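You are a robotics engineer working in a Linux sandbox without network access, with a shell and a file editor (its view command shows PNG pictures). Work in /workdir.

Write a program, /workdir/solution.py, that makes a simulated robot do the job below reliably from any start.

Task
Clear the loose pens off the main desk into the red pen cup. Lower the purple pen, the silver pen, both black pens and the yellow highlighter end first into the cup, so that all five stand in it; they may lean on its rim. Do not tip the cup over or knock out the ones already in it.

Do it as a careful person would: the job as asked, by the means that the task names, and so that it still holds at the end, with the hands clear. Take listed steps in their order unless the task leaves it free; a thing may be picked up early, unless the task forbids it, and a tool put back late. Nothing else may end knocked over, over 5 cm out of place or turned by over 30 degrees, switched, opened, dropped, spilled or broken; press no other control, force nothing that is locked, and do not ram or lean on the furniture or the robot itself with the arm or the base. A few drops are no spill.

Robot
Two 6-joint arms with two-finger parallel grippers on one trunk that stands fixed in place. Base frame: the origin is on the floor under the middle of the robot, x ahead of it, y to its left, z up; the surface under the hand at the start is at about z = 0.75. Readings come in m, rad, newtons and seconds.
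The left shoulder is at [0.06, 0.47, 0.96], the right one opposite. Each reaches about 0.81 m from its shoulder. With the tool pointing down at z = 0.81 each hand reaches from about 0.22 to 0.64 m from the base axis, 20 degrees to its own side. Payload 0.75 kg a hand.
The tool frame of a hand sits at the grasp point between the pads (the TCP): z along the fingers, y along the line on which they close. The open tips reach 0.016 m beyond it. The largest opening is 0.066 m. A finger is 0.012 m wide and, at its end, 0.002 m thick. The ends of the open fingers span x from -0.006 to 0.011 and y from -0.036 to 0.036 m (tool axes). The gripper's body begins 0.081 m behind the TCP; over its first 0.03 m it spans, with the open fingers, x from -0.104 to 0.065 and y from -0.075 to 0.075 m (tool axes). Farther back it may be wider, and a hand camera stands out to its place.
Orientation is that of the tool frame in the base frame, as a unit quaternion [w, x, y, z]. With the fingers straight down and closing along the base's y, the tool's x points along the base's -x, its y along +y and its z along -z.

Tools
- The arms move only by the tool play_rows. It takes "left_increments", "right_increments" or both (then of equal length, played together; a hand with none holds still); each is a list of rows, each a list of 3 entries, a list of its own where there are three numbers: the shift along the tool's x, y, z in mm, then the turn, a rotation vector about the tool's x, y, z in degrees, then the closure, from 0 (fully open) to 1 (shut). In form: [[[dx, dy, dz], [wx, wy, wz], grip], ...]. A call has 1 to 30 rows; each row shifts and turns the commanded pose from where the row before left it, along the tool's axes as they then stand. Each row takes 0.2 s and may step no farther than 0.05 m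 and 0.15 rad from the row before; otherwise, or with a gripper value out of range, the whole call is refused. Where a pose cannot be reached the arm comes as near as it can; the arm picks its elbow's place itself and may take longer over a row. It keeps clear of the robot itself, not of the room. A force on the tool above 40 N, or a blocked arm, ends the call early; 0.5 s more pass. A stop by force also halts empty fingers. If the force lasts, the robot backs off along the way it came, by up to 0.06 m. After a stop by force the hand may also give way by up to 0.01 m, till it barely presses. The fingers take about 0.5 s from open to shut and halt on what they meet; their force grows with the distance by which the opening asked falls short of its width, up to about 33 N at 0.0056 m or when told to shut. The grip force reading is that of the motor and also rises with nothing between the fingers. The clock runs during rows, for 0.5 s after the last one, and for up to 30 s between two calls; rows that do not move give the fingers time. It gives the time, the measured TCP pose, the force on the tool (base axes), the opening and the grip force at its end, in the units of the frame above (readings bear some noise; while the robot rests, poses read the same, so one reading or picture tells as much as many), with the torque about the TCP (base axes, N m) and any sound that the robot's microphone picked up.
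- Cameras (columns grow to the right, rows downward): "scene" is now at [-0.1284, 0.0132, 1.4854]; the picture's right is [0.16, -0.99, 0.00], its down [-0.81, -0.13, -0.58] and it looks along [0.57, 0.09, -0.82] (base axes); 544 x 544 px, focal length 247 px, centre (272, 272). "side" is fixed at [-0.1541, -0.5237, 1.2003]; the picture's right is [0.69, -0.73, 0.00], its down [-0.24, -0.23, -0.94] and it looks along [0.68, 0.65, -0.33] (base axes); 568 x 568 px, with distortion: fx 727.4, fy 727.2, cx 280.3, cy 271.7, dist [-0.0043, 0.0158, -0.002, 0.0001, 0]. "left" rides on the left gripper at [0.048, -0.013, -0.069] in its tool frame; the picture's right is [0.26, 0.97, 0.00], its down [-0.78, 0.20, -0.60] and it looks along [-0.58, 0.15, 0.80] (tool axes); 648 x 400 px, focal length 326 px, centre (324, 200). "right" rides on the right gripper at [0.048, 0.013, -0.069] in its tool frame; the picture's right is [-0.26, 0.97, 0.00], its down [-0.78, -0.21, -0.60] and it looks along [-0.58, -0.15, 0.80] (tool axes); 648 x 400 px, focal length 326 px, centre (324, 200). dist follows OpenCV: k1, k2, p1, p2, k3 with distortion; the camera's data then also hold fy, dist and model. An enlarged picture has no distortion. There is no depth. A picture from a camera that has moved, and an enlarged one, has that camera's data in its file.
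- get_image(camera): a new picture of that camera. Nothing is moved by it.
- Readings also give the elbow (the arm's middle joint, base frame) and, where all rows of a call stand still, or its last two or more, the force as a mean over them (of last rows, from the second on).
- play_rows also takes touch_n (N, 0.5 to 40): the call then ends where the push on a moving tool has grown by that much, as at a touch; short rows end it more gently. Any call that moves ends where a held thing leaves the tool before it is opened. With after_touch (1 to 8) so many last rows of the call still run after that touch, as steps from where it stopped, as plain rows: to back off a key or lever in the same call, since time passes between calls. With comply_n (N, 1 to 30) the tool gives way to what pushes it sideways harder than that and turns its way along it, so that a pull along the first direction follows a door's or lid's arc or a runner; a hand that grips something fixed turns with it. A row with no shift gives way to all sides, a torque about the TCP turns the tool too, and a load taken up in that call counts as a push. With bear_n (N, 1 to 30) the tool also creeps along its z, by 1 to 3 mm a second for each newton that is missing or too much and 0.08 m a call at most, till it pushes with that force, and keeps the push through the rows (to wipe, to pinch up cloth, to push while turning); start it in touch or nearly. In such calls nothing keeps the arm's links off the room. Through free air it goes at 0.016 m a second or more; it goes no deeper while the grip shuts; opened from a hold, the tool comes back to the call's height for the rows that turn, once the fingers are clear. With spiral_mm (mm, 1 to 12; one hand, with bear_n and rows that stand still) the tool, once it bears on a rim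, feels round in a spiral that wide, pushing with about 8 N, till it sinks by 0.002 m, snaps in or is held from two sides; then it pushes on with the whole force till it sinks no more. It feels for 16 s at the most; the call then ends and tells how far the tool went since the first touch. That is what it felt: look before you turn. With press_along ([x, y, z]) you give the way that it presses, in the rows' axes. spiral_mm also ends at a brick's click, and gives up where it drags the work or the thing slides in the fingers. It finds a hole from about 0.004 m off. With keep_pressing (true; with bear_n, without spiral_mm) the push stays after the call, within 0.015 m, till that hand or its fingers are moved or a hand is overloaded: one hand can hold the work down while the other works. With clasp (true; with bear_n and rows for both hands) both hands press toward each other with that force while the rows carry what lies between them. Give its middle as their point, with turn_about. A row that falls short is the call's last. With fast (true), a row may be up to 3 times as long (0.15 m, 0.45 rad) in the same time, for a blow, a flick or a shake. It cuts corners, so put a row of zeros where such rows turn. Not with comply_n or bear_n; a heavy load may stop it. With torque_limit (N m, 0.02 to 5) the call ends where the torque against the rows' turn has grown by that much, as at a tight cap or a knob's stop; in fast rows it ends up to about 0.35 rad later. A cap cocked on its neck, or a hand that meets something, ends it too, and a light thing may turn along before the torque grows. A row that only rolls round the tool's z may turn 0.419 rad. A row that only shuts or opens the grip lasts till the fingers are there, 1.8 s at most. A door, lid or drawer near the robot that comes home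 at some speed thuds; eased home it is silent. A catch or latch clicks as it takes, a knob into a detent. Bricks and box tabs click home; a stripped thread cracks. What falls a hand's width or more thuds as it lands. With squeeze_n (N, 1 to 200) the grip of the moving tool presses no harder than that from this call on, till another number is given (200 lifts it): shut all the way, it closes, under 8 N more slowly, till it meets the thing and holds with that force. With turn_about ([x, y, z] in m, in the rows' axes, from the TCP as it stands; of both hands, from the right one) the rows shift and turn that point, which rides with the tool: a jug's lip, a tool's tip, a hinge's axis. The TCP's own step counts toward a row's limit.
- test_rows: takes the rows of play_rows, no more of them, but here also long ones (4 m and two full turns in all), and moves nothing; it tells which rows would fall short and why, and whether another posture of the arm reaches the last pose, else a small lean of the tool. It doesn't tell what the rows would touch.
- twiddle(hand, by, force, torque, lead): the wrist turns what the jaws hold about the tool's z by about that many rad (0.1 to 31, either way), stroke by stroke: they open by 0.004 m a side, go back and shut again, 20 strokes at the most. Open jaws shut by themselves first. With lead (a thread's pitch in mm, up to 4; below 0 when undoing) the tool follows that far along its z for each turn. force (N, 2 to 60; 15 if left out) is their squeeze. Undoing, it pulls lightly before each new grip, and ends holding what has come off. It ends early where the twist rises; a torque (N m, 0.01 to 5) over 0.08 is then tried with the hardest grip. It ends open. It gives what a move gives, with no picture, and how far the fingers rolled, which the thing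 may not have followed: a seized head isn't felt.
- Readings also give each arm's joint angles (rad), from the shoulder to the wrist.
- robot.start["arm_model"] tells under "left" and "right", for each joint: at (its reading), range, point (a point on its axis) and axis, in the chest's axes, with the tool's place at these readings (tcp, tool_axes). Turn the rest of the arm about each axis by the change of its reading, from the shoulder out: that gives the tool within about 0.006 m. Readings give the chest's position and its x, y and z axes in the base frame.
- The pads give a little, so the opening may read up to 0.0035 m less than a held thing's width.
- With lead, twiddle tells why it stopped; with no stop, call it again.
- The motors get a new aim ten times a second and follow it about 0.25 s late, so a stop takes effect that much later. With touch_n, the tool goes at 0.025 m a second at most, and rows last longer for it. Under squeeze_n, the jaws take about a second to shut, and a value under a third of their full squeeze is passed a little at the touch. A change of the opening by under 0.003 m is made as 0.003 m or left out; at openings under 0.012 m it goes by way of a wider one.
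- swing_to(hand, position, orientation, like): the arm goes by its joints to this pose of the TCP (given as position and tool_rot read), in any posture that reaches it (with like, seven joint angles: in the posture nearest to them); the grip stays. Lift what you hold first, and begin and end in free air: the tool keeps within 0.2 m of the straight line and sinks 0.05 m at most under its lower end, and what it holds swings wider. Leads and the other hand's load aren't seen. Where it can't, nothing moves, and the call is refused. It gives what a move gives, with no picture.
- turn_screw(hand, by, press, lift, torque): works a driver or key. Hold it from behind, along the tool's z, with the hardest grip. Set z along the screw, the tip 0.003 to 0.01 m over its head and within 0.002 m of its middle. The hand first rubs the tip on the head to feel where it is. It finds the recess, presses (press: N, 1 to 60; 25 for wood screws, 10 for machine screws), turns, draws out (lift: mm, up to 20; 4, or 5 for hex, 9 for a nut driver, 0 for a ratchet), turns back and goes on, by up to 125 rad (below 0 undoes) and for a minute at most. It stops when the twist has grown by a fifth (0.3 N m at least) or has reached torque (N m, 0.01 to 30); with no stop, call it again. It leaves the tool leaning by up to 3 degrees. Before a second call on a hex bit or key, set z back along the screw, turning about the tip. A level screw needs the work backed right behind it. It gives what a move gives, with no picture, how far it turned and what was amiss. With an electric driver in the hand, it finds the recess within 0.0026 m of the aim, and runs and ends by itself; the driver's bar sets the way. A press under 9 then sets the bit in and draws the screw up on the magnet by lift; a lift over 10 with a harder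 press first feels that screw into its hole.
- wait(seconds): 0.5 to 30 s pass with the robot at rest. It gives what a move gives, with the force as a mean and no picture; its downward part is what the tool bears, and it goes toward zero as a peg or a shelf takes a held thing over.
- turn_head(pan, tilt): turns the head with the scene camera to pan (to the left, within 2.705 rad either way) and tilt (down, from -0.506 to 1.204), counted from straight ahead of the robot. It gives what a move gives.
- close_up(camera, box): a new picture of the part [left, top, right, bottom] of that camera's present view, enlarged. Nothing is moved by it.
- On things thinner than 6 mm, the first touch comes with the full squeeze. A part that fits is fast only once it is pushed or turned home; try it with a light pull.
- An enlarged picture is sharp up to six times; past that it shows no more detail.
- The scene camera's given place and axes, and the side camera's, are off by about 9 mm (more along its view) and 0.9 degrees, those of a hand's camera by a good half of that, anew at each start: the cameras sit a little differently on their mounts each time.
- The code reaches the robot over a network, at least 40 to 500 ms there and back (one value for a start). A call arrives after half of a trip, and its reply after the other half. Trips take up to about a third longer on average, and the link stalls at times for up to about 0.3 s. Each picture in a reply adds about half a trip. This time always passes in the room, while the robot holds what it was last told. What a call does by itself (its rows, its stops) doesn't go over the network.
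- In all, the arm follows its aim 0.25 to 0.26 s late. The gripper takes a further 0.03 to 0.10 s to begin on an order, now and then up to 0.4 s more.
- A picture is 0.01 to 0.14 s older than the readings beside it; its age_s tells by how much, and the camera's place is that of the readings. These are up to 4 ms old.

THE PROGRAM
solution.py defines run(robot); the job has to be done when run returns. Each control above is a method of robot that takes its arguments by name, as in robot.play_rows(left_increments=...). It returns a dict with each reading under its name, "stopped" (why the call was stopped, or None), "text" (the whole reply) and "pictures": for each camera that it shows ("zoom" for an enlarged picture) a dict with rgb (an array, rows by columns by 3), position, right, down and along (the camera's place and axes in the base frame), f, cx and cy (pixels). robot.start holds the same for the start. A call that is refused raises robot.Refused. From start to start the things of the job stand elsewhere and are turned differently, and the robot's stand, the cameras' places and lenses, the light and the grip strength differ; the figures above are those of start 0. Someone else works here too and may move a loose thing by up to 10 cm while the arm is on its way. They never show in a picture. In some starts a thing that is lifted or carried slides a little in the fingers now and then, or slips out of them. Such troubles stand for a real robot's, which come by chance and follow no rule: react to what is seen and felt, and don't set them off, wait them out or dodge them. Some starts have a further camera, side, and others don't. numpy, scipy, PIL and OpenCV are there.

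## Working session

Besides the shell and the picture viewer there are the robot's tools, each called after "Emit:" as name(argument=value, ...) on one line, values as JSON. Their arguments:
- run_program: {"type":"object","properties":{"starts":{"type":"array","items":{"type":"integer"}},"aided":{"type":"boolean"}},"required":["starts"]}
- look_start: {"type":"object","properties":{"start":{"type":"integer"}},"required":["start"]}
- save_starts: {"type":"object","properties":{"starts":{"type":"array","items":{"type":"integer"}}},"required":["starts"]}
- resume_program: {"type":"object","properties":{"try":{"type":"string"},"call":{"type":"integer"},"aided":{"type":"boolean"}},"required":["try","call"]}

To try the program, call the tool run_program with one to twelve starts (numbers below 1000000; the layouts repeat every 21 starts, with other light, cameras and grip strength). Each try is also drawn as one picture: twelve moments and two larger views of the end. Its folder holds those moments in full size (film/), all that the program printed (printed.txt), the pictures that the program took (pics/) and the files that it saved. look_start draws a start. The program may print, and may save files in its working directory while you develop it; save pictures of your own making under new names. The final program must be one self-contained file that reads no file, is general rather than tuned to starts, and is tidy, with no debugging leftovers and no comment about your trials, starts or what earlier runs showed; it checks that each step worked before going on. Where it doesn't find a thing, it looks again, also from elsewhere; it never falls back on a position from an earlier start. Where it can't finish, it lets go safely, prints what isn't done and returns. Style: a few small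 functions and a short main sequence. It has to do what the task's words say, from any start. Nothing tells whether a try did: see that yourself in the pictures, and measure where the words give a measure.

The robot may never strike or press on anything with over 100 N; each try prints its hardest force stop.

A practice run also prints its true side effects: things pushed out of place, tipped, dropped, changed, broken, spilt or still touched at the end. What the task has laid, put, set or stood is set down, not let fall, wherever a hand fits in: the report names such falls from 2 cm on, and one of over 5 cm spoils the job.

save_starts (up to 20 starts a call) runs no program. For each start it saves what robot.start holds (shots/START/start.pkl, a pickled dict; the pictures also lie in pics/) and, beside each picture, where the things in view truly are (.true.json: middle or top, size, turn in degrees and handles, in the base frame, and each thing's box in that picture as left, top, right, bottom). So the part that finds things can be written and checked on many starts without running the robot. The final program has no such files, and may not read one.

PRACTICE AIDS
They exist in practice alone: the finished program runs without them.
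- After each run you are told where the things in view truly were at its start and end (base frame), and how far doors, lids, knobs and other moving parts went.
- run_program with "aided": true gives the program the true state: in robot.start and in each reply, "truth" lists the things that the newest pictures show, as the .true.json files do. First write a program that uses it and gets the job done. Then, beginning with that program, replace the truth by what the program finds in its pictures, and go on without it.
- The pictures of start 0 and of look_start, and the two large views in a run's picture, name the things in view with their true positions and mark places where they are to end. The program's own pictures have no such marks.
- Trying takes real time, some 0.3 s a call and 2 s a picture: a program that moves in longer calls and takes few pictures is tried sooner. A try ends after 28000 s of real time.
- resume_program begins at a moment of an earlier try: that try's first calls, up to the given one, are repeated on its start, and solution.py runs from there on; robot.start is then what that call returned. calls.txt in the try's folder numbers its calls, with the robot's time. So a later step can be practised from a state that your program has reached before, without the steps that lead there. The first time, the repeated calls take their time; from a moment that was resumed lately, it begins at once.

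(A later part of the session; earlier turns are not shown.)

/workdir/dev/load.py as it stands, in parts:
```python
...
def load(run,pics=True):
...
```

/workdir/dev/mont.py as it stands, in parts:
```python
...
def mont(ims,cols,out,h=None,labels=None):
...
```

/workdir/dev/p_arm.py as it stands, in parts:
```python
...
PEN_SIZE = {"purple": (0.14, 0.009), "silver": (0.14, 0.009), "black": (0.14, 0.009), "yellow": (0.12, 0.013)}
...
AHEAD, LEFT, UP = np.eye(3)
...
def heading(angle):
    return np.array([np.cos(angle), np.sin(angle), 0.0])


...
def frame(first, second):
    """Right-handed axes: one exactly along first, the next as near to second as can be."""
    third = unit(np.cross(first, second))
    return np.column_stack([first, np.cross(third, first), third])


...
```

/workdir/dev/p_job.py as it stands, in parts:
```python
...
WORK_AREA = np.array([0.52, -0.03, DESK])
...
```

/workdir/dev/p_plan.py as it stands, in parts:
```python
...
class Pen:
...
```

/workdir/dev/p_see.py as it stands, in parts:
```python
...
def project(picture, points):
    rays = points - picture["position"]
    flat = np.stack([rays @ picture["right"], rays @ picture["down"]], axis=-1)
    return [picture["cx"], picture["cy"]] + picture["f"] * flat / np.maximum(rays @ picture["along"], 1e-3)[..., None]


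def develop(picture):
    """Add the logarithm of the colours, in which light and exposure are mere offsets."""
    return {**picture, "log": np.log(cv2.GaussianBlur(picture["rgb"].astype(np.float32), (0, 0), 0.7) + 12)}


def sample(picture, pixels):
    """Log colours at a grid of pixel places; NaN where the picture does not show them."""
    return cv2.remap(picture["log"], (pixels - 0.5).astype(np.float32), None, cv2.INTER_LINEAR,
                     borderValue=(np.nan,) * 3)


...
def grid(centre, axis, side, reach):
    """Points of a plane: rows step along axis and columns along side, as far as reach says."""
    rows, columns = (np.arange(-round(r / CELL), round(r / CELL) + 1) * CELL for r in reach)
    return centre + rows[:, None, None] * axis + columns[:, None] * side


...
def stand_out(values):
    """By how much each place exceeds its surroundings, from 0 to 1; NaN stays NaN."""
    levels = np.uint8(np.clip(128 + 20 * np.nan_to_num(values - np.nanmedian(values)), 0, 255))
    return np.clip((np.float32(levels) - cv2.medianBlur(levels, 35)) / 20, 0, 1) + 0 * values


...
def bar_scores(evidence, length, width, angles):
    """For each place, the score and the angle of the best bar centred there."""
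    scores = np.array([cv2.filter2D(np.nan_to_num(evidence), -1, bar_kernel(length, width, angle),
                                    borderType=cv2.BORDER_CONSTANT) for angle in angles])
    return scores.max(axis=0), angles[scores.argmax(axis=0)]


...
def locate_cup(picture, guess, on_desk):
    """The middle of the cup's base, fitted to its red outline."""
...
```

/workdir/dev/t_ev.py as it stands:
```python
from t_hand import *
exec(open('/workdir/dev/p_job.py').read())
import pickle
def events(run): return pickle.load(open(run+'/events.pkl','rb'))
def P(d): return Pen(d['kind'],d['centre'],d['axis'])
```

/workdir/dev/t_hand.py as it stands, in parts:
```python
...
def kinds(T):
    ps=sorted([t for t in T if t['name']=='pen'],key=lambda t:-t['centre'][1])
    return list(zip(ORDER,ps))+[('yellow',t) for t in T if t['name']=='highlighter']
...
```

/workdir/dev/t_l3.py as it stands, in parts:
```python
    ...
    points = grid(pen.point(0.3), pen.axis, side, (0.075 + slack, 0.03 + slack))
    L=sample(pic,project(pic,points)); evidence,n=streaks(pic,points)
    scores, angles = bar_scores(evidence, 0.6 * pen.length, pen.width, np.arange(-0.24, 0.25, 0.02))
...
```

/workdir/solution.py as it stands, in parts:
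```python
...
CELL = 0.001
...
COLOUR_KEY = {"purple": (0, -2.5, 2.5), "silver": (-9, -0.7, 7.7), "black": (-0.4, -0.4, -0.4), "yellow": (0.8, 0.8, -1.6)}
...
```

View /workdir/v/a.png

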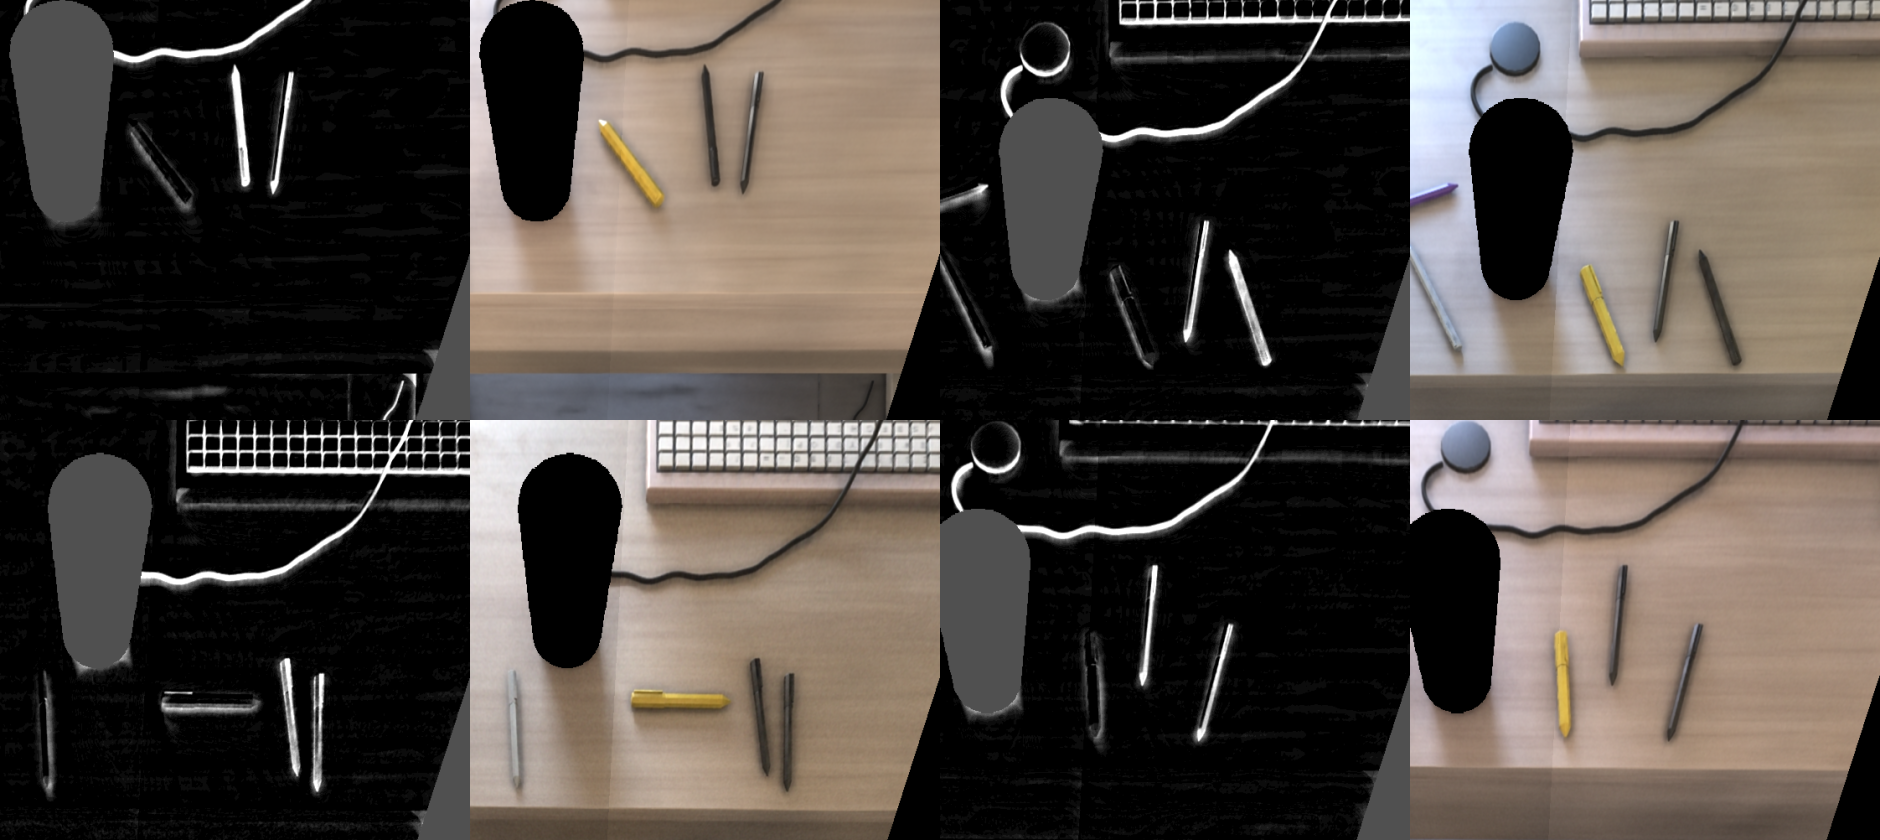

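```bash
cd /workdir/dev; cat > t_s3.py <<'E'
from t_surv import *
S=pickle.load(open('/tmp/surv.pkl','rb'))
G=grid(np.array([0.52,-0.03,0.755]),AHEAD,LEFT,(0.25,0.43))
def cup_shadow(picture, cup, pixels):
    ring = np.array([heading(angle) for angle in np.linspace(0, 2 * np.pi, 24)])*0.041
    mask = np.zeros(picture["log"].shape[:2], np.uint8)
    cv2.fillConvexPoly(mask, cv2.convexHull(np.int32(project(picture, cup+np.vstack([ring, ring + UP * 0.14])))), 1)
    return cv2.remap(mask, np.float32(pixels), None, cv2.INTER_NEAREST) > 0
def dmap(pictures,cup):
    merged=np.nan
    for picture in pictures:
        pixels=project(picture,G); colours=sample(picture,pixels); colours[cup_shadow(picture,cup,pixels)]=np.nan
        merged=np.where(np.isnan(merged),colours,merged)
    return merged
def leads(colours):
    dark=stand_out(colours@np.float32(COLOUR_KEY['black']))
    unseen=ndimage.binary_dilation(np.isnan(dark),iterations=3,border_value=1)
    return ndimage.binary_dilation(ndimage.binary_propagation(unseen&(dark>0.7),mask=dark>0.7),iterations=4)
def clutter(colours):
    colours=np.nan_to_num(colours-np.nanmedian(colours,axis=(0,1)))
    white=(cv2.blur(colours@np.float32(COLOUR_KEY['silver']),(7,7))>0.55)&(colours.mean(axis=2)>0)
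    return ndimage.binary_opening(ndimage.binary_closing(white,iterations=4)|white,np.ones((45,45)))
def find(colours):
    out=[]; L=leads(colours)
    for kind in("yellow","purple","black","black","black","silver","silver"):
        length,width=PEN_SIZE[kind]
        ev=stand_out(cv2.GaussianBlur(colours@np.float32(COLOUR_KEY[kind]),(3,3),0))
        if kind in('black','silver'): ev[L]=0
        scores,angles=bar_scores(ev,length,width,np.radians(np.arange(0,180,4)))
        cell=np.unravel_index(scores.argmax(),scores.shape); pen=Pen(kind,G[cell],heading(angles[cell]))
        out.append((pen,scores[cell]))
        if scores[cell]>(0.4 if kind=='black' else 0.28):
            d=(G-pen.centre)@frame(pen.axis,UP); colours[(np.abs(d[...,0])<length/2+0.008)&(np.abs(d[...,2])<width/2+0.004)]=np.nan
    return out
if __name__=='__main__':
  ims=[]
  for s in S[:21]+S[23::6]:
    t0=time.time(); cup=locate_cup(develop(s['cup']),WORK_AREA,True); T=s['truth']; tc=[t for t in T if t['name']=='pen cup'][0]['centre']
    loose=[np.array(t['centre'])+(cup-tc)*[1,1,0] for t in T if t['name'] in('pen','highlighter') and t['centre'][2]<0.77]
    c=dmap([develop(p) for p in s['halves']],cup); im=np.uint8(np.nan_to_num(np.exp(c-np.nanmedian(c)+4.7)).clip(0,255))[...,::-1].copy()
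    im[clutter(c),1]=255; im[leads(c),2]=255; ims.append(im[::-1,::-1])
    r=find(c); E=lambda p:min([np.linalg.norm((p.centre-l)[:2]) for l in loose]+[0.999])*1e3
    print(s['tag'],len(loose),' | '.join(f"{p.kind[0]} {sc:.2f} "+(f"e{E(p):.0f}" if E(p)<25 else f"FP{p.centre[:2].round(2)}" if sc>0.25 else "-") for p,sc in r))
  mont(ims[:24],6,'../v/a.png',190)
E
python3 t_s3.py
```

```text
011_42:5 5 y 0.61 e6 | p 0.88 e9 | b 0.79 e9 | b 0.70 e5 | b 0.41 e14 | s 0.22 e3 | s 0.22 e3
011_43:5 5 y 0.73 e6 | p 0.92 e3 | b 0.83 e8 | b 0.72 e5 | b 0.35 FP[ 0.75 -0.43] | s 0.68 e2 | s 0.18 -
011_44:5 5 y 0.56 e7 | p 0.96 e2 | b 0.83 e6 | b 0.54 e7 | b 0.24 e8 | s 0.77 e2 | s 0.28 FP[0.28 0.12]
011_45:5 5 y 0.75 e3 | p 0.88 e6 | b 0.73 e6 | b 0.62 e6 | b 0.29 e19 | s 0.34 e5 | s 0.20 -
011_46:5 5 y 0.83 e2 | p 0.87 e5 | b 0.66 e5 | b 0.54 e7 | b 0.31 e23 | s 0.71 e5 | s 0.21 e22
011_47:5 5 y 0.52 e3 | p 0.95 e3 | b 0.64 e5 | b 0.52 e5 | b 0.32 e22 | s 0.57 e3 | s 0.30 e21
011_48:5 5 y 0.92 e4 | p 0.87 e1 | b 0.87 e6 | b 0.74 e8 | b 0.27 FP[0.49 0.22] | s 0.73 e4 | s 0.18 -
011_49:5 5 y 0.52 e2 | p 0.93 e6 | b 0.70 e4 | b 0.45 e2 | b 0.35 e17 | s 0.52 e3 | s 0.22 -
011_50:5 5 y 0.83 e4 | p 0.89 e9 | b 0.72 e3 | b 0.52 e11 | b 0.45 FP[ 0.73 -0.37] | s 0.82 e2 | s 0.21 -
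011_51:5 5 y 0.74 e7 | p 0.87 e6 | b 0.73 e4 | b 0.53 e9 | b 0.27 FP[0.47 0.25] | s 0.62 e5 | s 0.16 -
011_52:5 5 y 0.87 e5 | p 0.81 e4 | b 0.82 e2 | b 0.65 e2 | b 0.28 e12 | s 0.83 e3 | s 0.20 -
011_53:5 5 y 0.84 e4 | p 0.82 e5 | b 0.81 e2 | b 0.69 e4 | b 0.30 e9 | s 0.75 e1 | s 0.19 -
012_54:5 5 y 0.83 e8 | p 0.87 e8 | b 0.87 e13 | b 0.63 e15 | b 0.24 - | s 0.38 e7 | s 0.17 -
012_55:5 5 y 0.81 e2 | p 0.94 e1 | b 0.76 e3 | b 0.68 e12 | b 0.54 e3 | s 0.33 e8 | s 0.22 -
012_56:5 5 y 0.78 e6 | p 0.94 e6 | b 0.72 e2 | b 0.64 e11 | b 0.55 e5 | s 0.28 e7 | s 0.24 -
012_57:5 5 y 0.89 e3 | p 0.96 e3 | b 0.59 e6 | b 0.53 e8 | b 0.37 e9 | s 0.77 e1 | s 0.15 -
012_58:5 5 y 0.84 e3 | p 0.96 e5 | b 0.84 e10 | b 0.66 e6 | b 0.25 - | s 0.42 e4 | s 0.15 -
012_59:5 5 y 0.49 e1 | p 0.97 e3 | b 0.88 e3 | b 0.59 e12 | b 0.50 e6 | s 0.27 e15 | s 0.27 e15
012_60:5 5 y 0.58 e2 | p 0.87 e2 | b 0.78 e6 | b 0.60 e0 | b 0.32 e11 | s 0.68 e2 | s 0.21 -
012_61:5 5 y 0.75 e6 | p 0.80 e3 | b 0.66 e7 | b 0.60 e3 | b 0.39 e14 | s 0.70 e3 | s 0.23 -
012_62:5 5 y 0.86 e3 | p 0.94 e3 | b 0.88 e1 | b 0.69 e3 | b 0.28 e12 | s 0.67 e3 | s 0.18 -
009_2:45 5 y 0.64 e7 | p 0.90 e8 | b 0.80 e13 | b 0.45 e9 | b 0.25 - | s 0.75 e4 | s 0.15 -
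009_4:5 5 y 0.87 e3 | p 0.84 e4 | b 0.82 e4 | b 0.59 e5 | b 0.32 FP[0.43 0.21] | s 0.77 e5 | s 0.15 -
009_4:166 5 y 0.87 e2 | p 0.80 e3 | b 0.82 e4 | b 0.59 e5 | b 0.28 e21 | s 0.76 e5 | s 0.13 -
009_7:87 5 y 0.51 e3 | p 0.86 e6 | b 0.69 e3 | b 0.39 e1 | b 0.39 e1 | s 0.63 e2 | s 0.36 e3
009_9:46 5 y 0.75 e4 | p 0.91 e5 | b 0.79 e2 | b 0.55 e4 | b 0.27 FP[0.39 0.31] | s 0.78 e3 | s 0.16 -
010_16:5 5 y 0.85 e6 | p 0.98 e6 | b 0.80 e5 | b 0.63 e6 | b 0.26 FP[ 0.76 -0.13] | s 0.49 e3 | s 0.17 -
010_16:192 4 y 0.85 e5 | p 0.07 - | b 0.81 e6 | b 0.64 e6 | b 0.26 FP[ 0.76 -0.13] | s 0.47 e2 | s 0.16 -
010_2:110 4 y 0.65 e7 | p 0.04 - | b 0.80 e14 | b 0.44 e9 | b 0.25 - | s 0.77 e2 | s 0.16 -
010_4:86 4 y 0.87 e2 | p 0.05 - | b 0.81 e4 | b 0.55 e5 | b 0.30 FP[0.43 0.21] | s 0.78 e3 | s 0.11 -
010_6:5 5 y 0.91 e4 | p 0.88 e4 | b 0.85 e5 | b 0.77 e5 | b 0.38 FP[0.49 0.19] | s 0.58 e3 | s 0.13 -
010_6:232 3 y 0.92 e4 | p 0.07 e5 | b 0.86 e6 | b 0.77 e6 | b 0.36 FP[0.49 0.19] | s 0.15 - | s 0.15 -
010_7:161 2 y 0.52 e4 | p 0.04 - | b 0.39 e1 | b 0.39 e1 | b 0.39 e1 | s 0.33 e7 | s 0.23 -
010_9:110 4 y 0.76 e4 | p 0.05 - | b 0.80 e2 | b 0.55 e4 | b 0.25 FP[0.39 0.31] | s 0.71 e4 | s 0.14 -
```

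View /workdir/v/a.png

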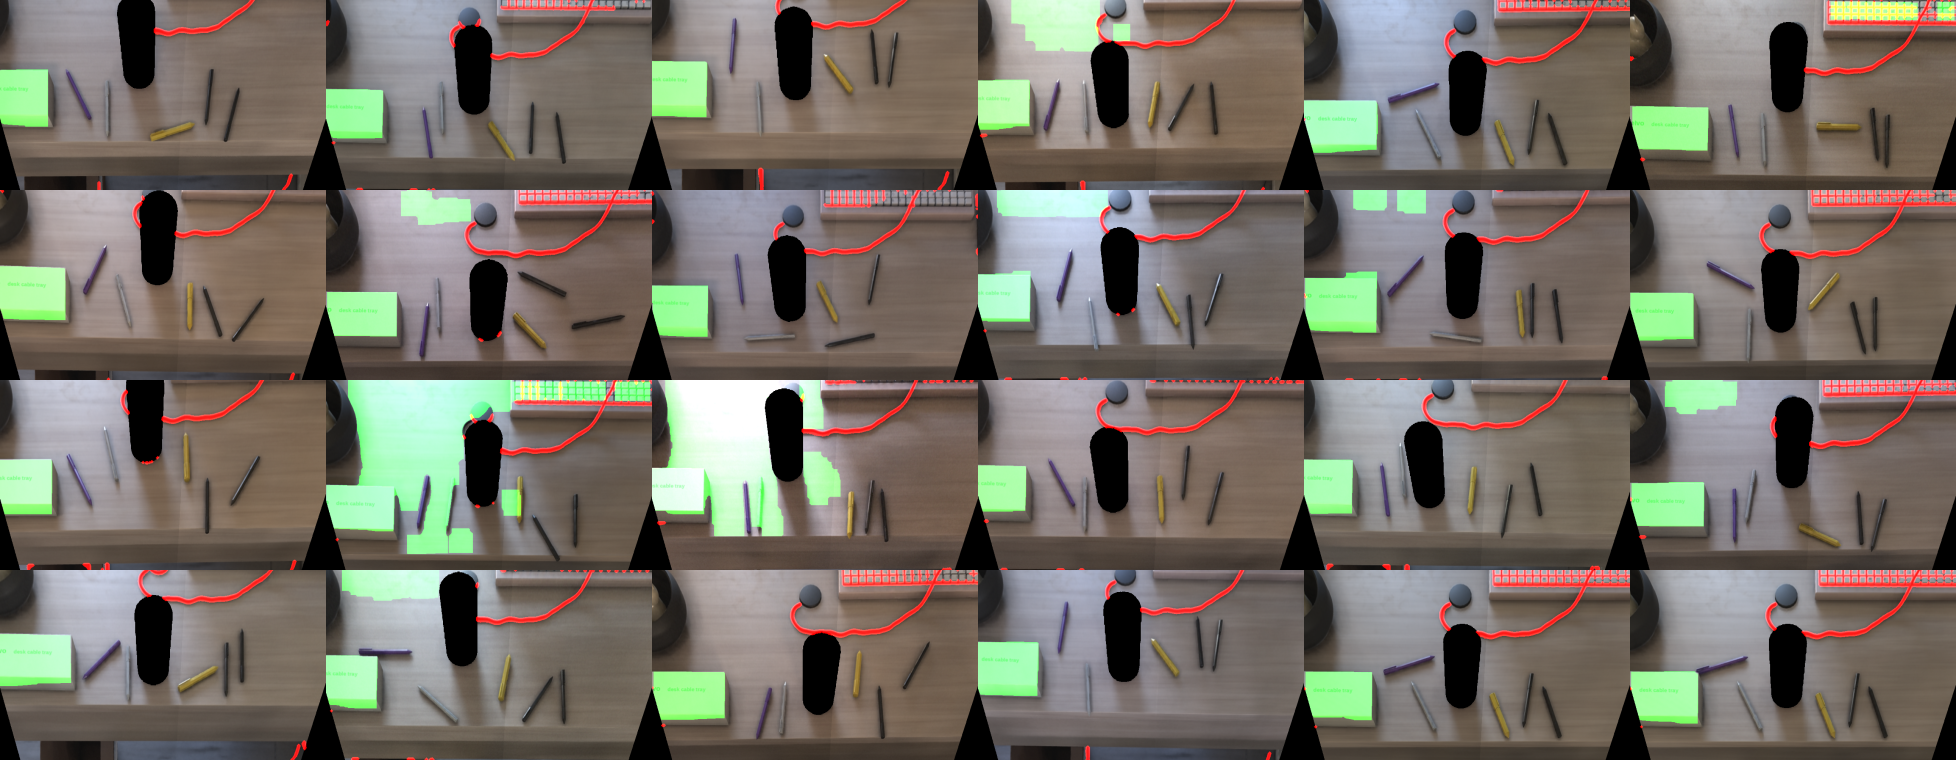

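```bash
cd /workdir/dev; cat > t_s5.py <<'E'
from t_s3 import *
import os
if not os.path.exists('/tmp/maps.pkl'):
    M=[]
    for s in S[:21]+[S[i] for i in(21,29,37,45,53,69,77,85,92)]:
        cup=locate_cup(develop(s['cup']),WORK_AREA,True); T=s['truth']; tc=[t for t in T if t['name']=='pen cup'][0]['centre']
        K=[Pen(k,np.array(t['centre'])+(cup-tc)*[1,1,0],heading(np.radians(t['yaw']))) for k,t in kinds(T)]
        M.append((s['tag'],np.float16(dmap([develop(p) for p in s['halves']],cup)-4.5),[(p.kind,p.centre,p.axis) for p in K]))
    pickle.dump(M,open('/tmp/maps.pkl','wb'))
M=pickle.load(open('/tmp/maps.pkl','rb'))
def tint(c):
    t=c@np.float32(COLOUR_KEY['silver']); b=c[...,2]-c[...,0]
    tt=cv2.resize(t,None,fx=.1,fy=.1,interpolation=cv2.INTER_AREA).ravel(); bb=cv2.resize(b,None,fx=.1,fy=.1,interpolation=cv2.INTER_AREA).ravel()
    w=np.array([0,np.nanmedian(tt)])
    for lim in(1,0.6,0.4): m=np.abs(tt-np.polyval(w,bb))<lim; w=np.polyfit(bb[m],tt[m],1)
    return t-np.polyval(w,b)
def kern(length,width,angle,gap):
    steps = np.arange(-round(length / 2 / CELL) - 12, round(length / 2 / CELL) + 13) * CELL
    along = np.abs(steps[:, None] * np.cos(angle) + steps * np.sin(angle)); across = np.abs(steps * np.cos(angle) - steps[:, None] * np.sin(angle))
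    bar = np.clip((width / 2 - across) / CELL + 0.5, 0, 1) * (along < length / 2)
    flanks = np.clip((0.003 - np.abs(across - width / 2 - gap)) / CELL + 0.5, 0, 1) * (along < length / 2)
    return np.float32(bar / bar.sum() - flanks / flanks.sum())
def sc(ev,gap): return np.max([cv2.filter2D(np.float32(np.nan_to_num(ev)),-1,kern(.14,.009,a,gap),borderType=0) for a in np.radians(np.arange(0,180,4))],axis=0)
B=lambda x:cv2.GaussianBlur(x,(3,3),0); dark=lambda c,g=1:stand_out(c@np.float32(COLOUR_KEY['black'])*g); cl=lambda e:cv2.morphologyEx(np.nan_to_num(e),cv2.MORPH_CLOSE,np.ones((5,5)))
V={'black':{'plain':(lambda c:dark(c),.005),'close':(lambda c:cl(dark(c)),.005),'close7':(lambda c:cl(dark(c)),.007),'close7hi':(lambda c:cl((dark(c)*1.4-0.4).clip(0)),.007)},
   'silver':{'plain':(lambda c:stand_out(B(c@np.float32(COLOUR_KEY['silver']))),.005),'fit':(lambda c:stand_out(B(tint(c))),.005),
   'fit+abs':(lambda c:np.maximum(stand_out(B(tint(c))),0.7*cl(np.maximum(dark(c,2)-.3,stand_out(5*c.mean(2))))),.005),
   'fit+lum':(lambda c:stand_out(B(tint(c)+1.5*np.abs(c.mean(2)-cv2.medianBlur(np.uint8(np.nan_to_num(c.mean(2))*100+128),35)/100+1.28))),.005)}}
kind=sys.argv[1]
for name,(f,gap) in V[kind].items():
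    tr=[];fp=[]
    for tag,c,K in M:
        c=np.float32(c); L=leads(c); K=[Pen(*k) for k in K]
        def zone(p,a,b): d=(G-p.centre)@frame(p.axis,UP); return (np.abs(d[...,0])<a)&(np.abs(d[...,2])<b)
        ev=f(c); ev[L]=0; e1=ev.copy()
        for p in K:
            if p.kind!=kind and p.kind!='silver': e1[zone(p,0.09,0.016)]=0
        s=sc(e1,gap); tr.append(min(s[zone(p,0.022,0.012)].max() for p in K if p.kind==kind))
        for p in K: s[zone(p,0.11,0.03)]=0
        s[(G[...,0]>0.70)|(G[...,0]<0.32)]=0; fp.append(s.max())
    tr,fp=np.array(tr),np.array(fp); print(name,'true',np.sort(tr)[:5].round(2),'fp',np.sort(fp)[::-1][:4].round(2),'min ratio',(tr/fp).min().round(2),M[(tr/fp).argmin()][0],flush=True)
E
python3 t_s5.py black > /tmp/b.txt; python3 t_s5.py silver > /tmp/s.txt; cat /tmp/b.txt /tmp/s.txt
```

```text
plain true [0.39 0.39 0.44 0.45 0.5 ] fp [0.38 0.34 0.34 0.32] min ratio 1.32 010_7:5
close true [0.49 0.49 0.52 0.52 0.53] fp [0.38 0.34 0.34 0.31] min ratio 1.66 010_7:5
close7 true [0.56 0.56 0.56 0.56 0.56] fp [0.41 0.37 0.35 0.34] min ratio 1.72 010_7:5
close7hi true [0.48 0.48 0.48 0.5  0.5 ] fp [0.27 0.27 0.26 0.24] min ratio 1.89 009_2:5
plain true [0.34 0.38 0.42 0.43 0.49] fp [0.28 0.23 0.22 0.22] min ratio 1.71 011_45:5
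fit true [0.32 0.37 0.38 0.42 0.49] fp [0.28 0.22 0.22 0.22] min ratio 1.62 011_45:5
fit+abs true [0.32 0.33 0.35 0.37 0.38] fp [0.59 0.57 0.3  0.27] min ratio 0.65 012_55:5
fit+lum true [0.33 0.45 0.47 0.48 0.5 ] fp [0.36 0.31 0.28 0.27] min ratio 1.67 011_45:5
```

```bash
cd /workdir/dev; cat > t_s6.py <<'E'
from t_s3 import *
M=pickle.load(open('/tmp/maps.pkl','rb'))
def clutter(colours):
    tint=cv2.blur(np.nan_to_num(colours@np.float32(COLOUR_KEY['silver'])-np.nanmedian(colours@np.float32(COLOUR_KEY['silver']))),(9,9)).clip(0)
    return ndimage.binary_opening(cv2.morphologyEx(tint,cv2.MORPH_TOPHAT,np.ones((201,1)))>0.45,np.ones((35,35)))
ims=[]
for tag,c,K in M:
    c=np.float32(c); im=np.uint8(np.nan_to_num(np.exp(c-np.nanmedian(c)+4.7)).clip(0,255))[...,::-1].copy(); im[clutter(c),1]=255; ims.append(im[::-1,::-1])
mont(ims,8,'../v/b.png',140)
E
python3 t_s6.py; sed -e 's/evidence,n=streaks(pic,points)/evidence=stand_out(cv2.GaussianBlur(L@np.float32(COLOUR_KEY["silver"]),(3,3),0)); n=0/' t_l3.py > t_l4.py; python3 t_l4.py 0
```

```text
(no output)
```

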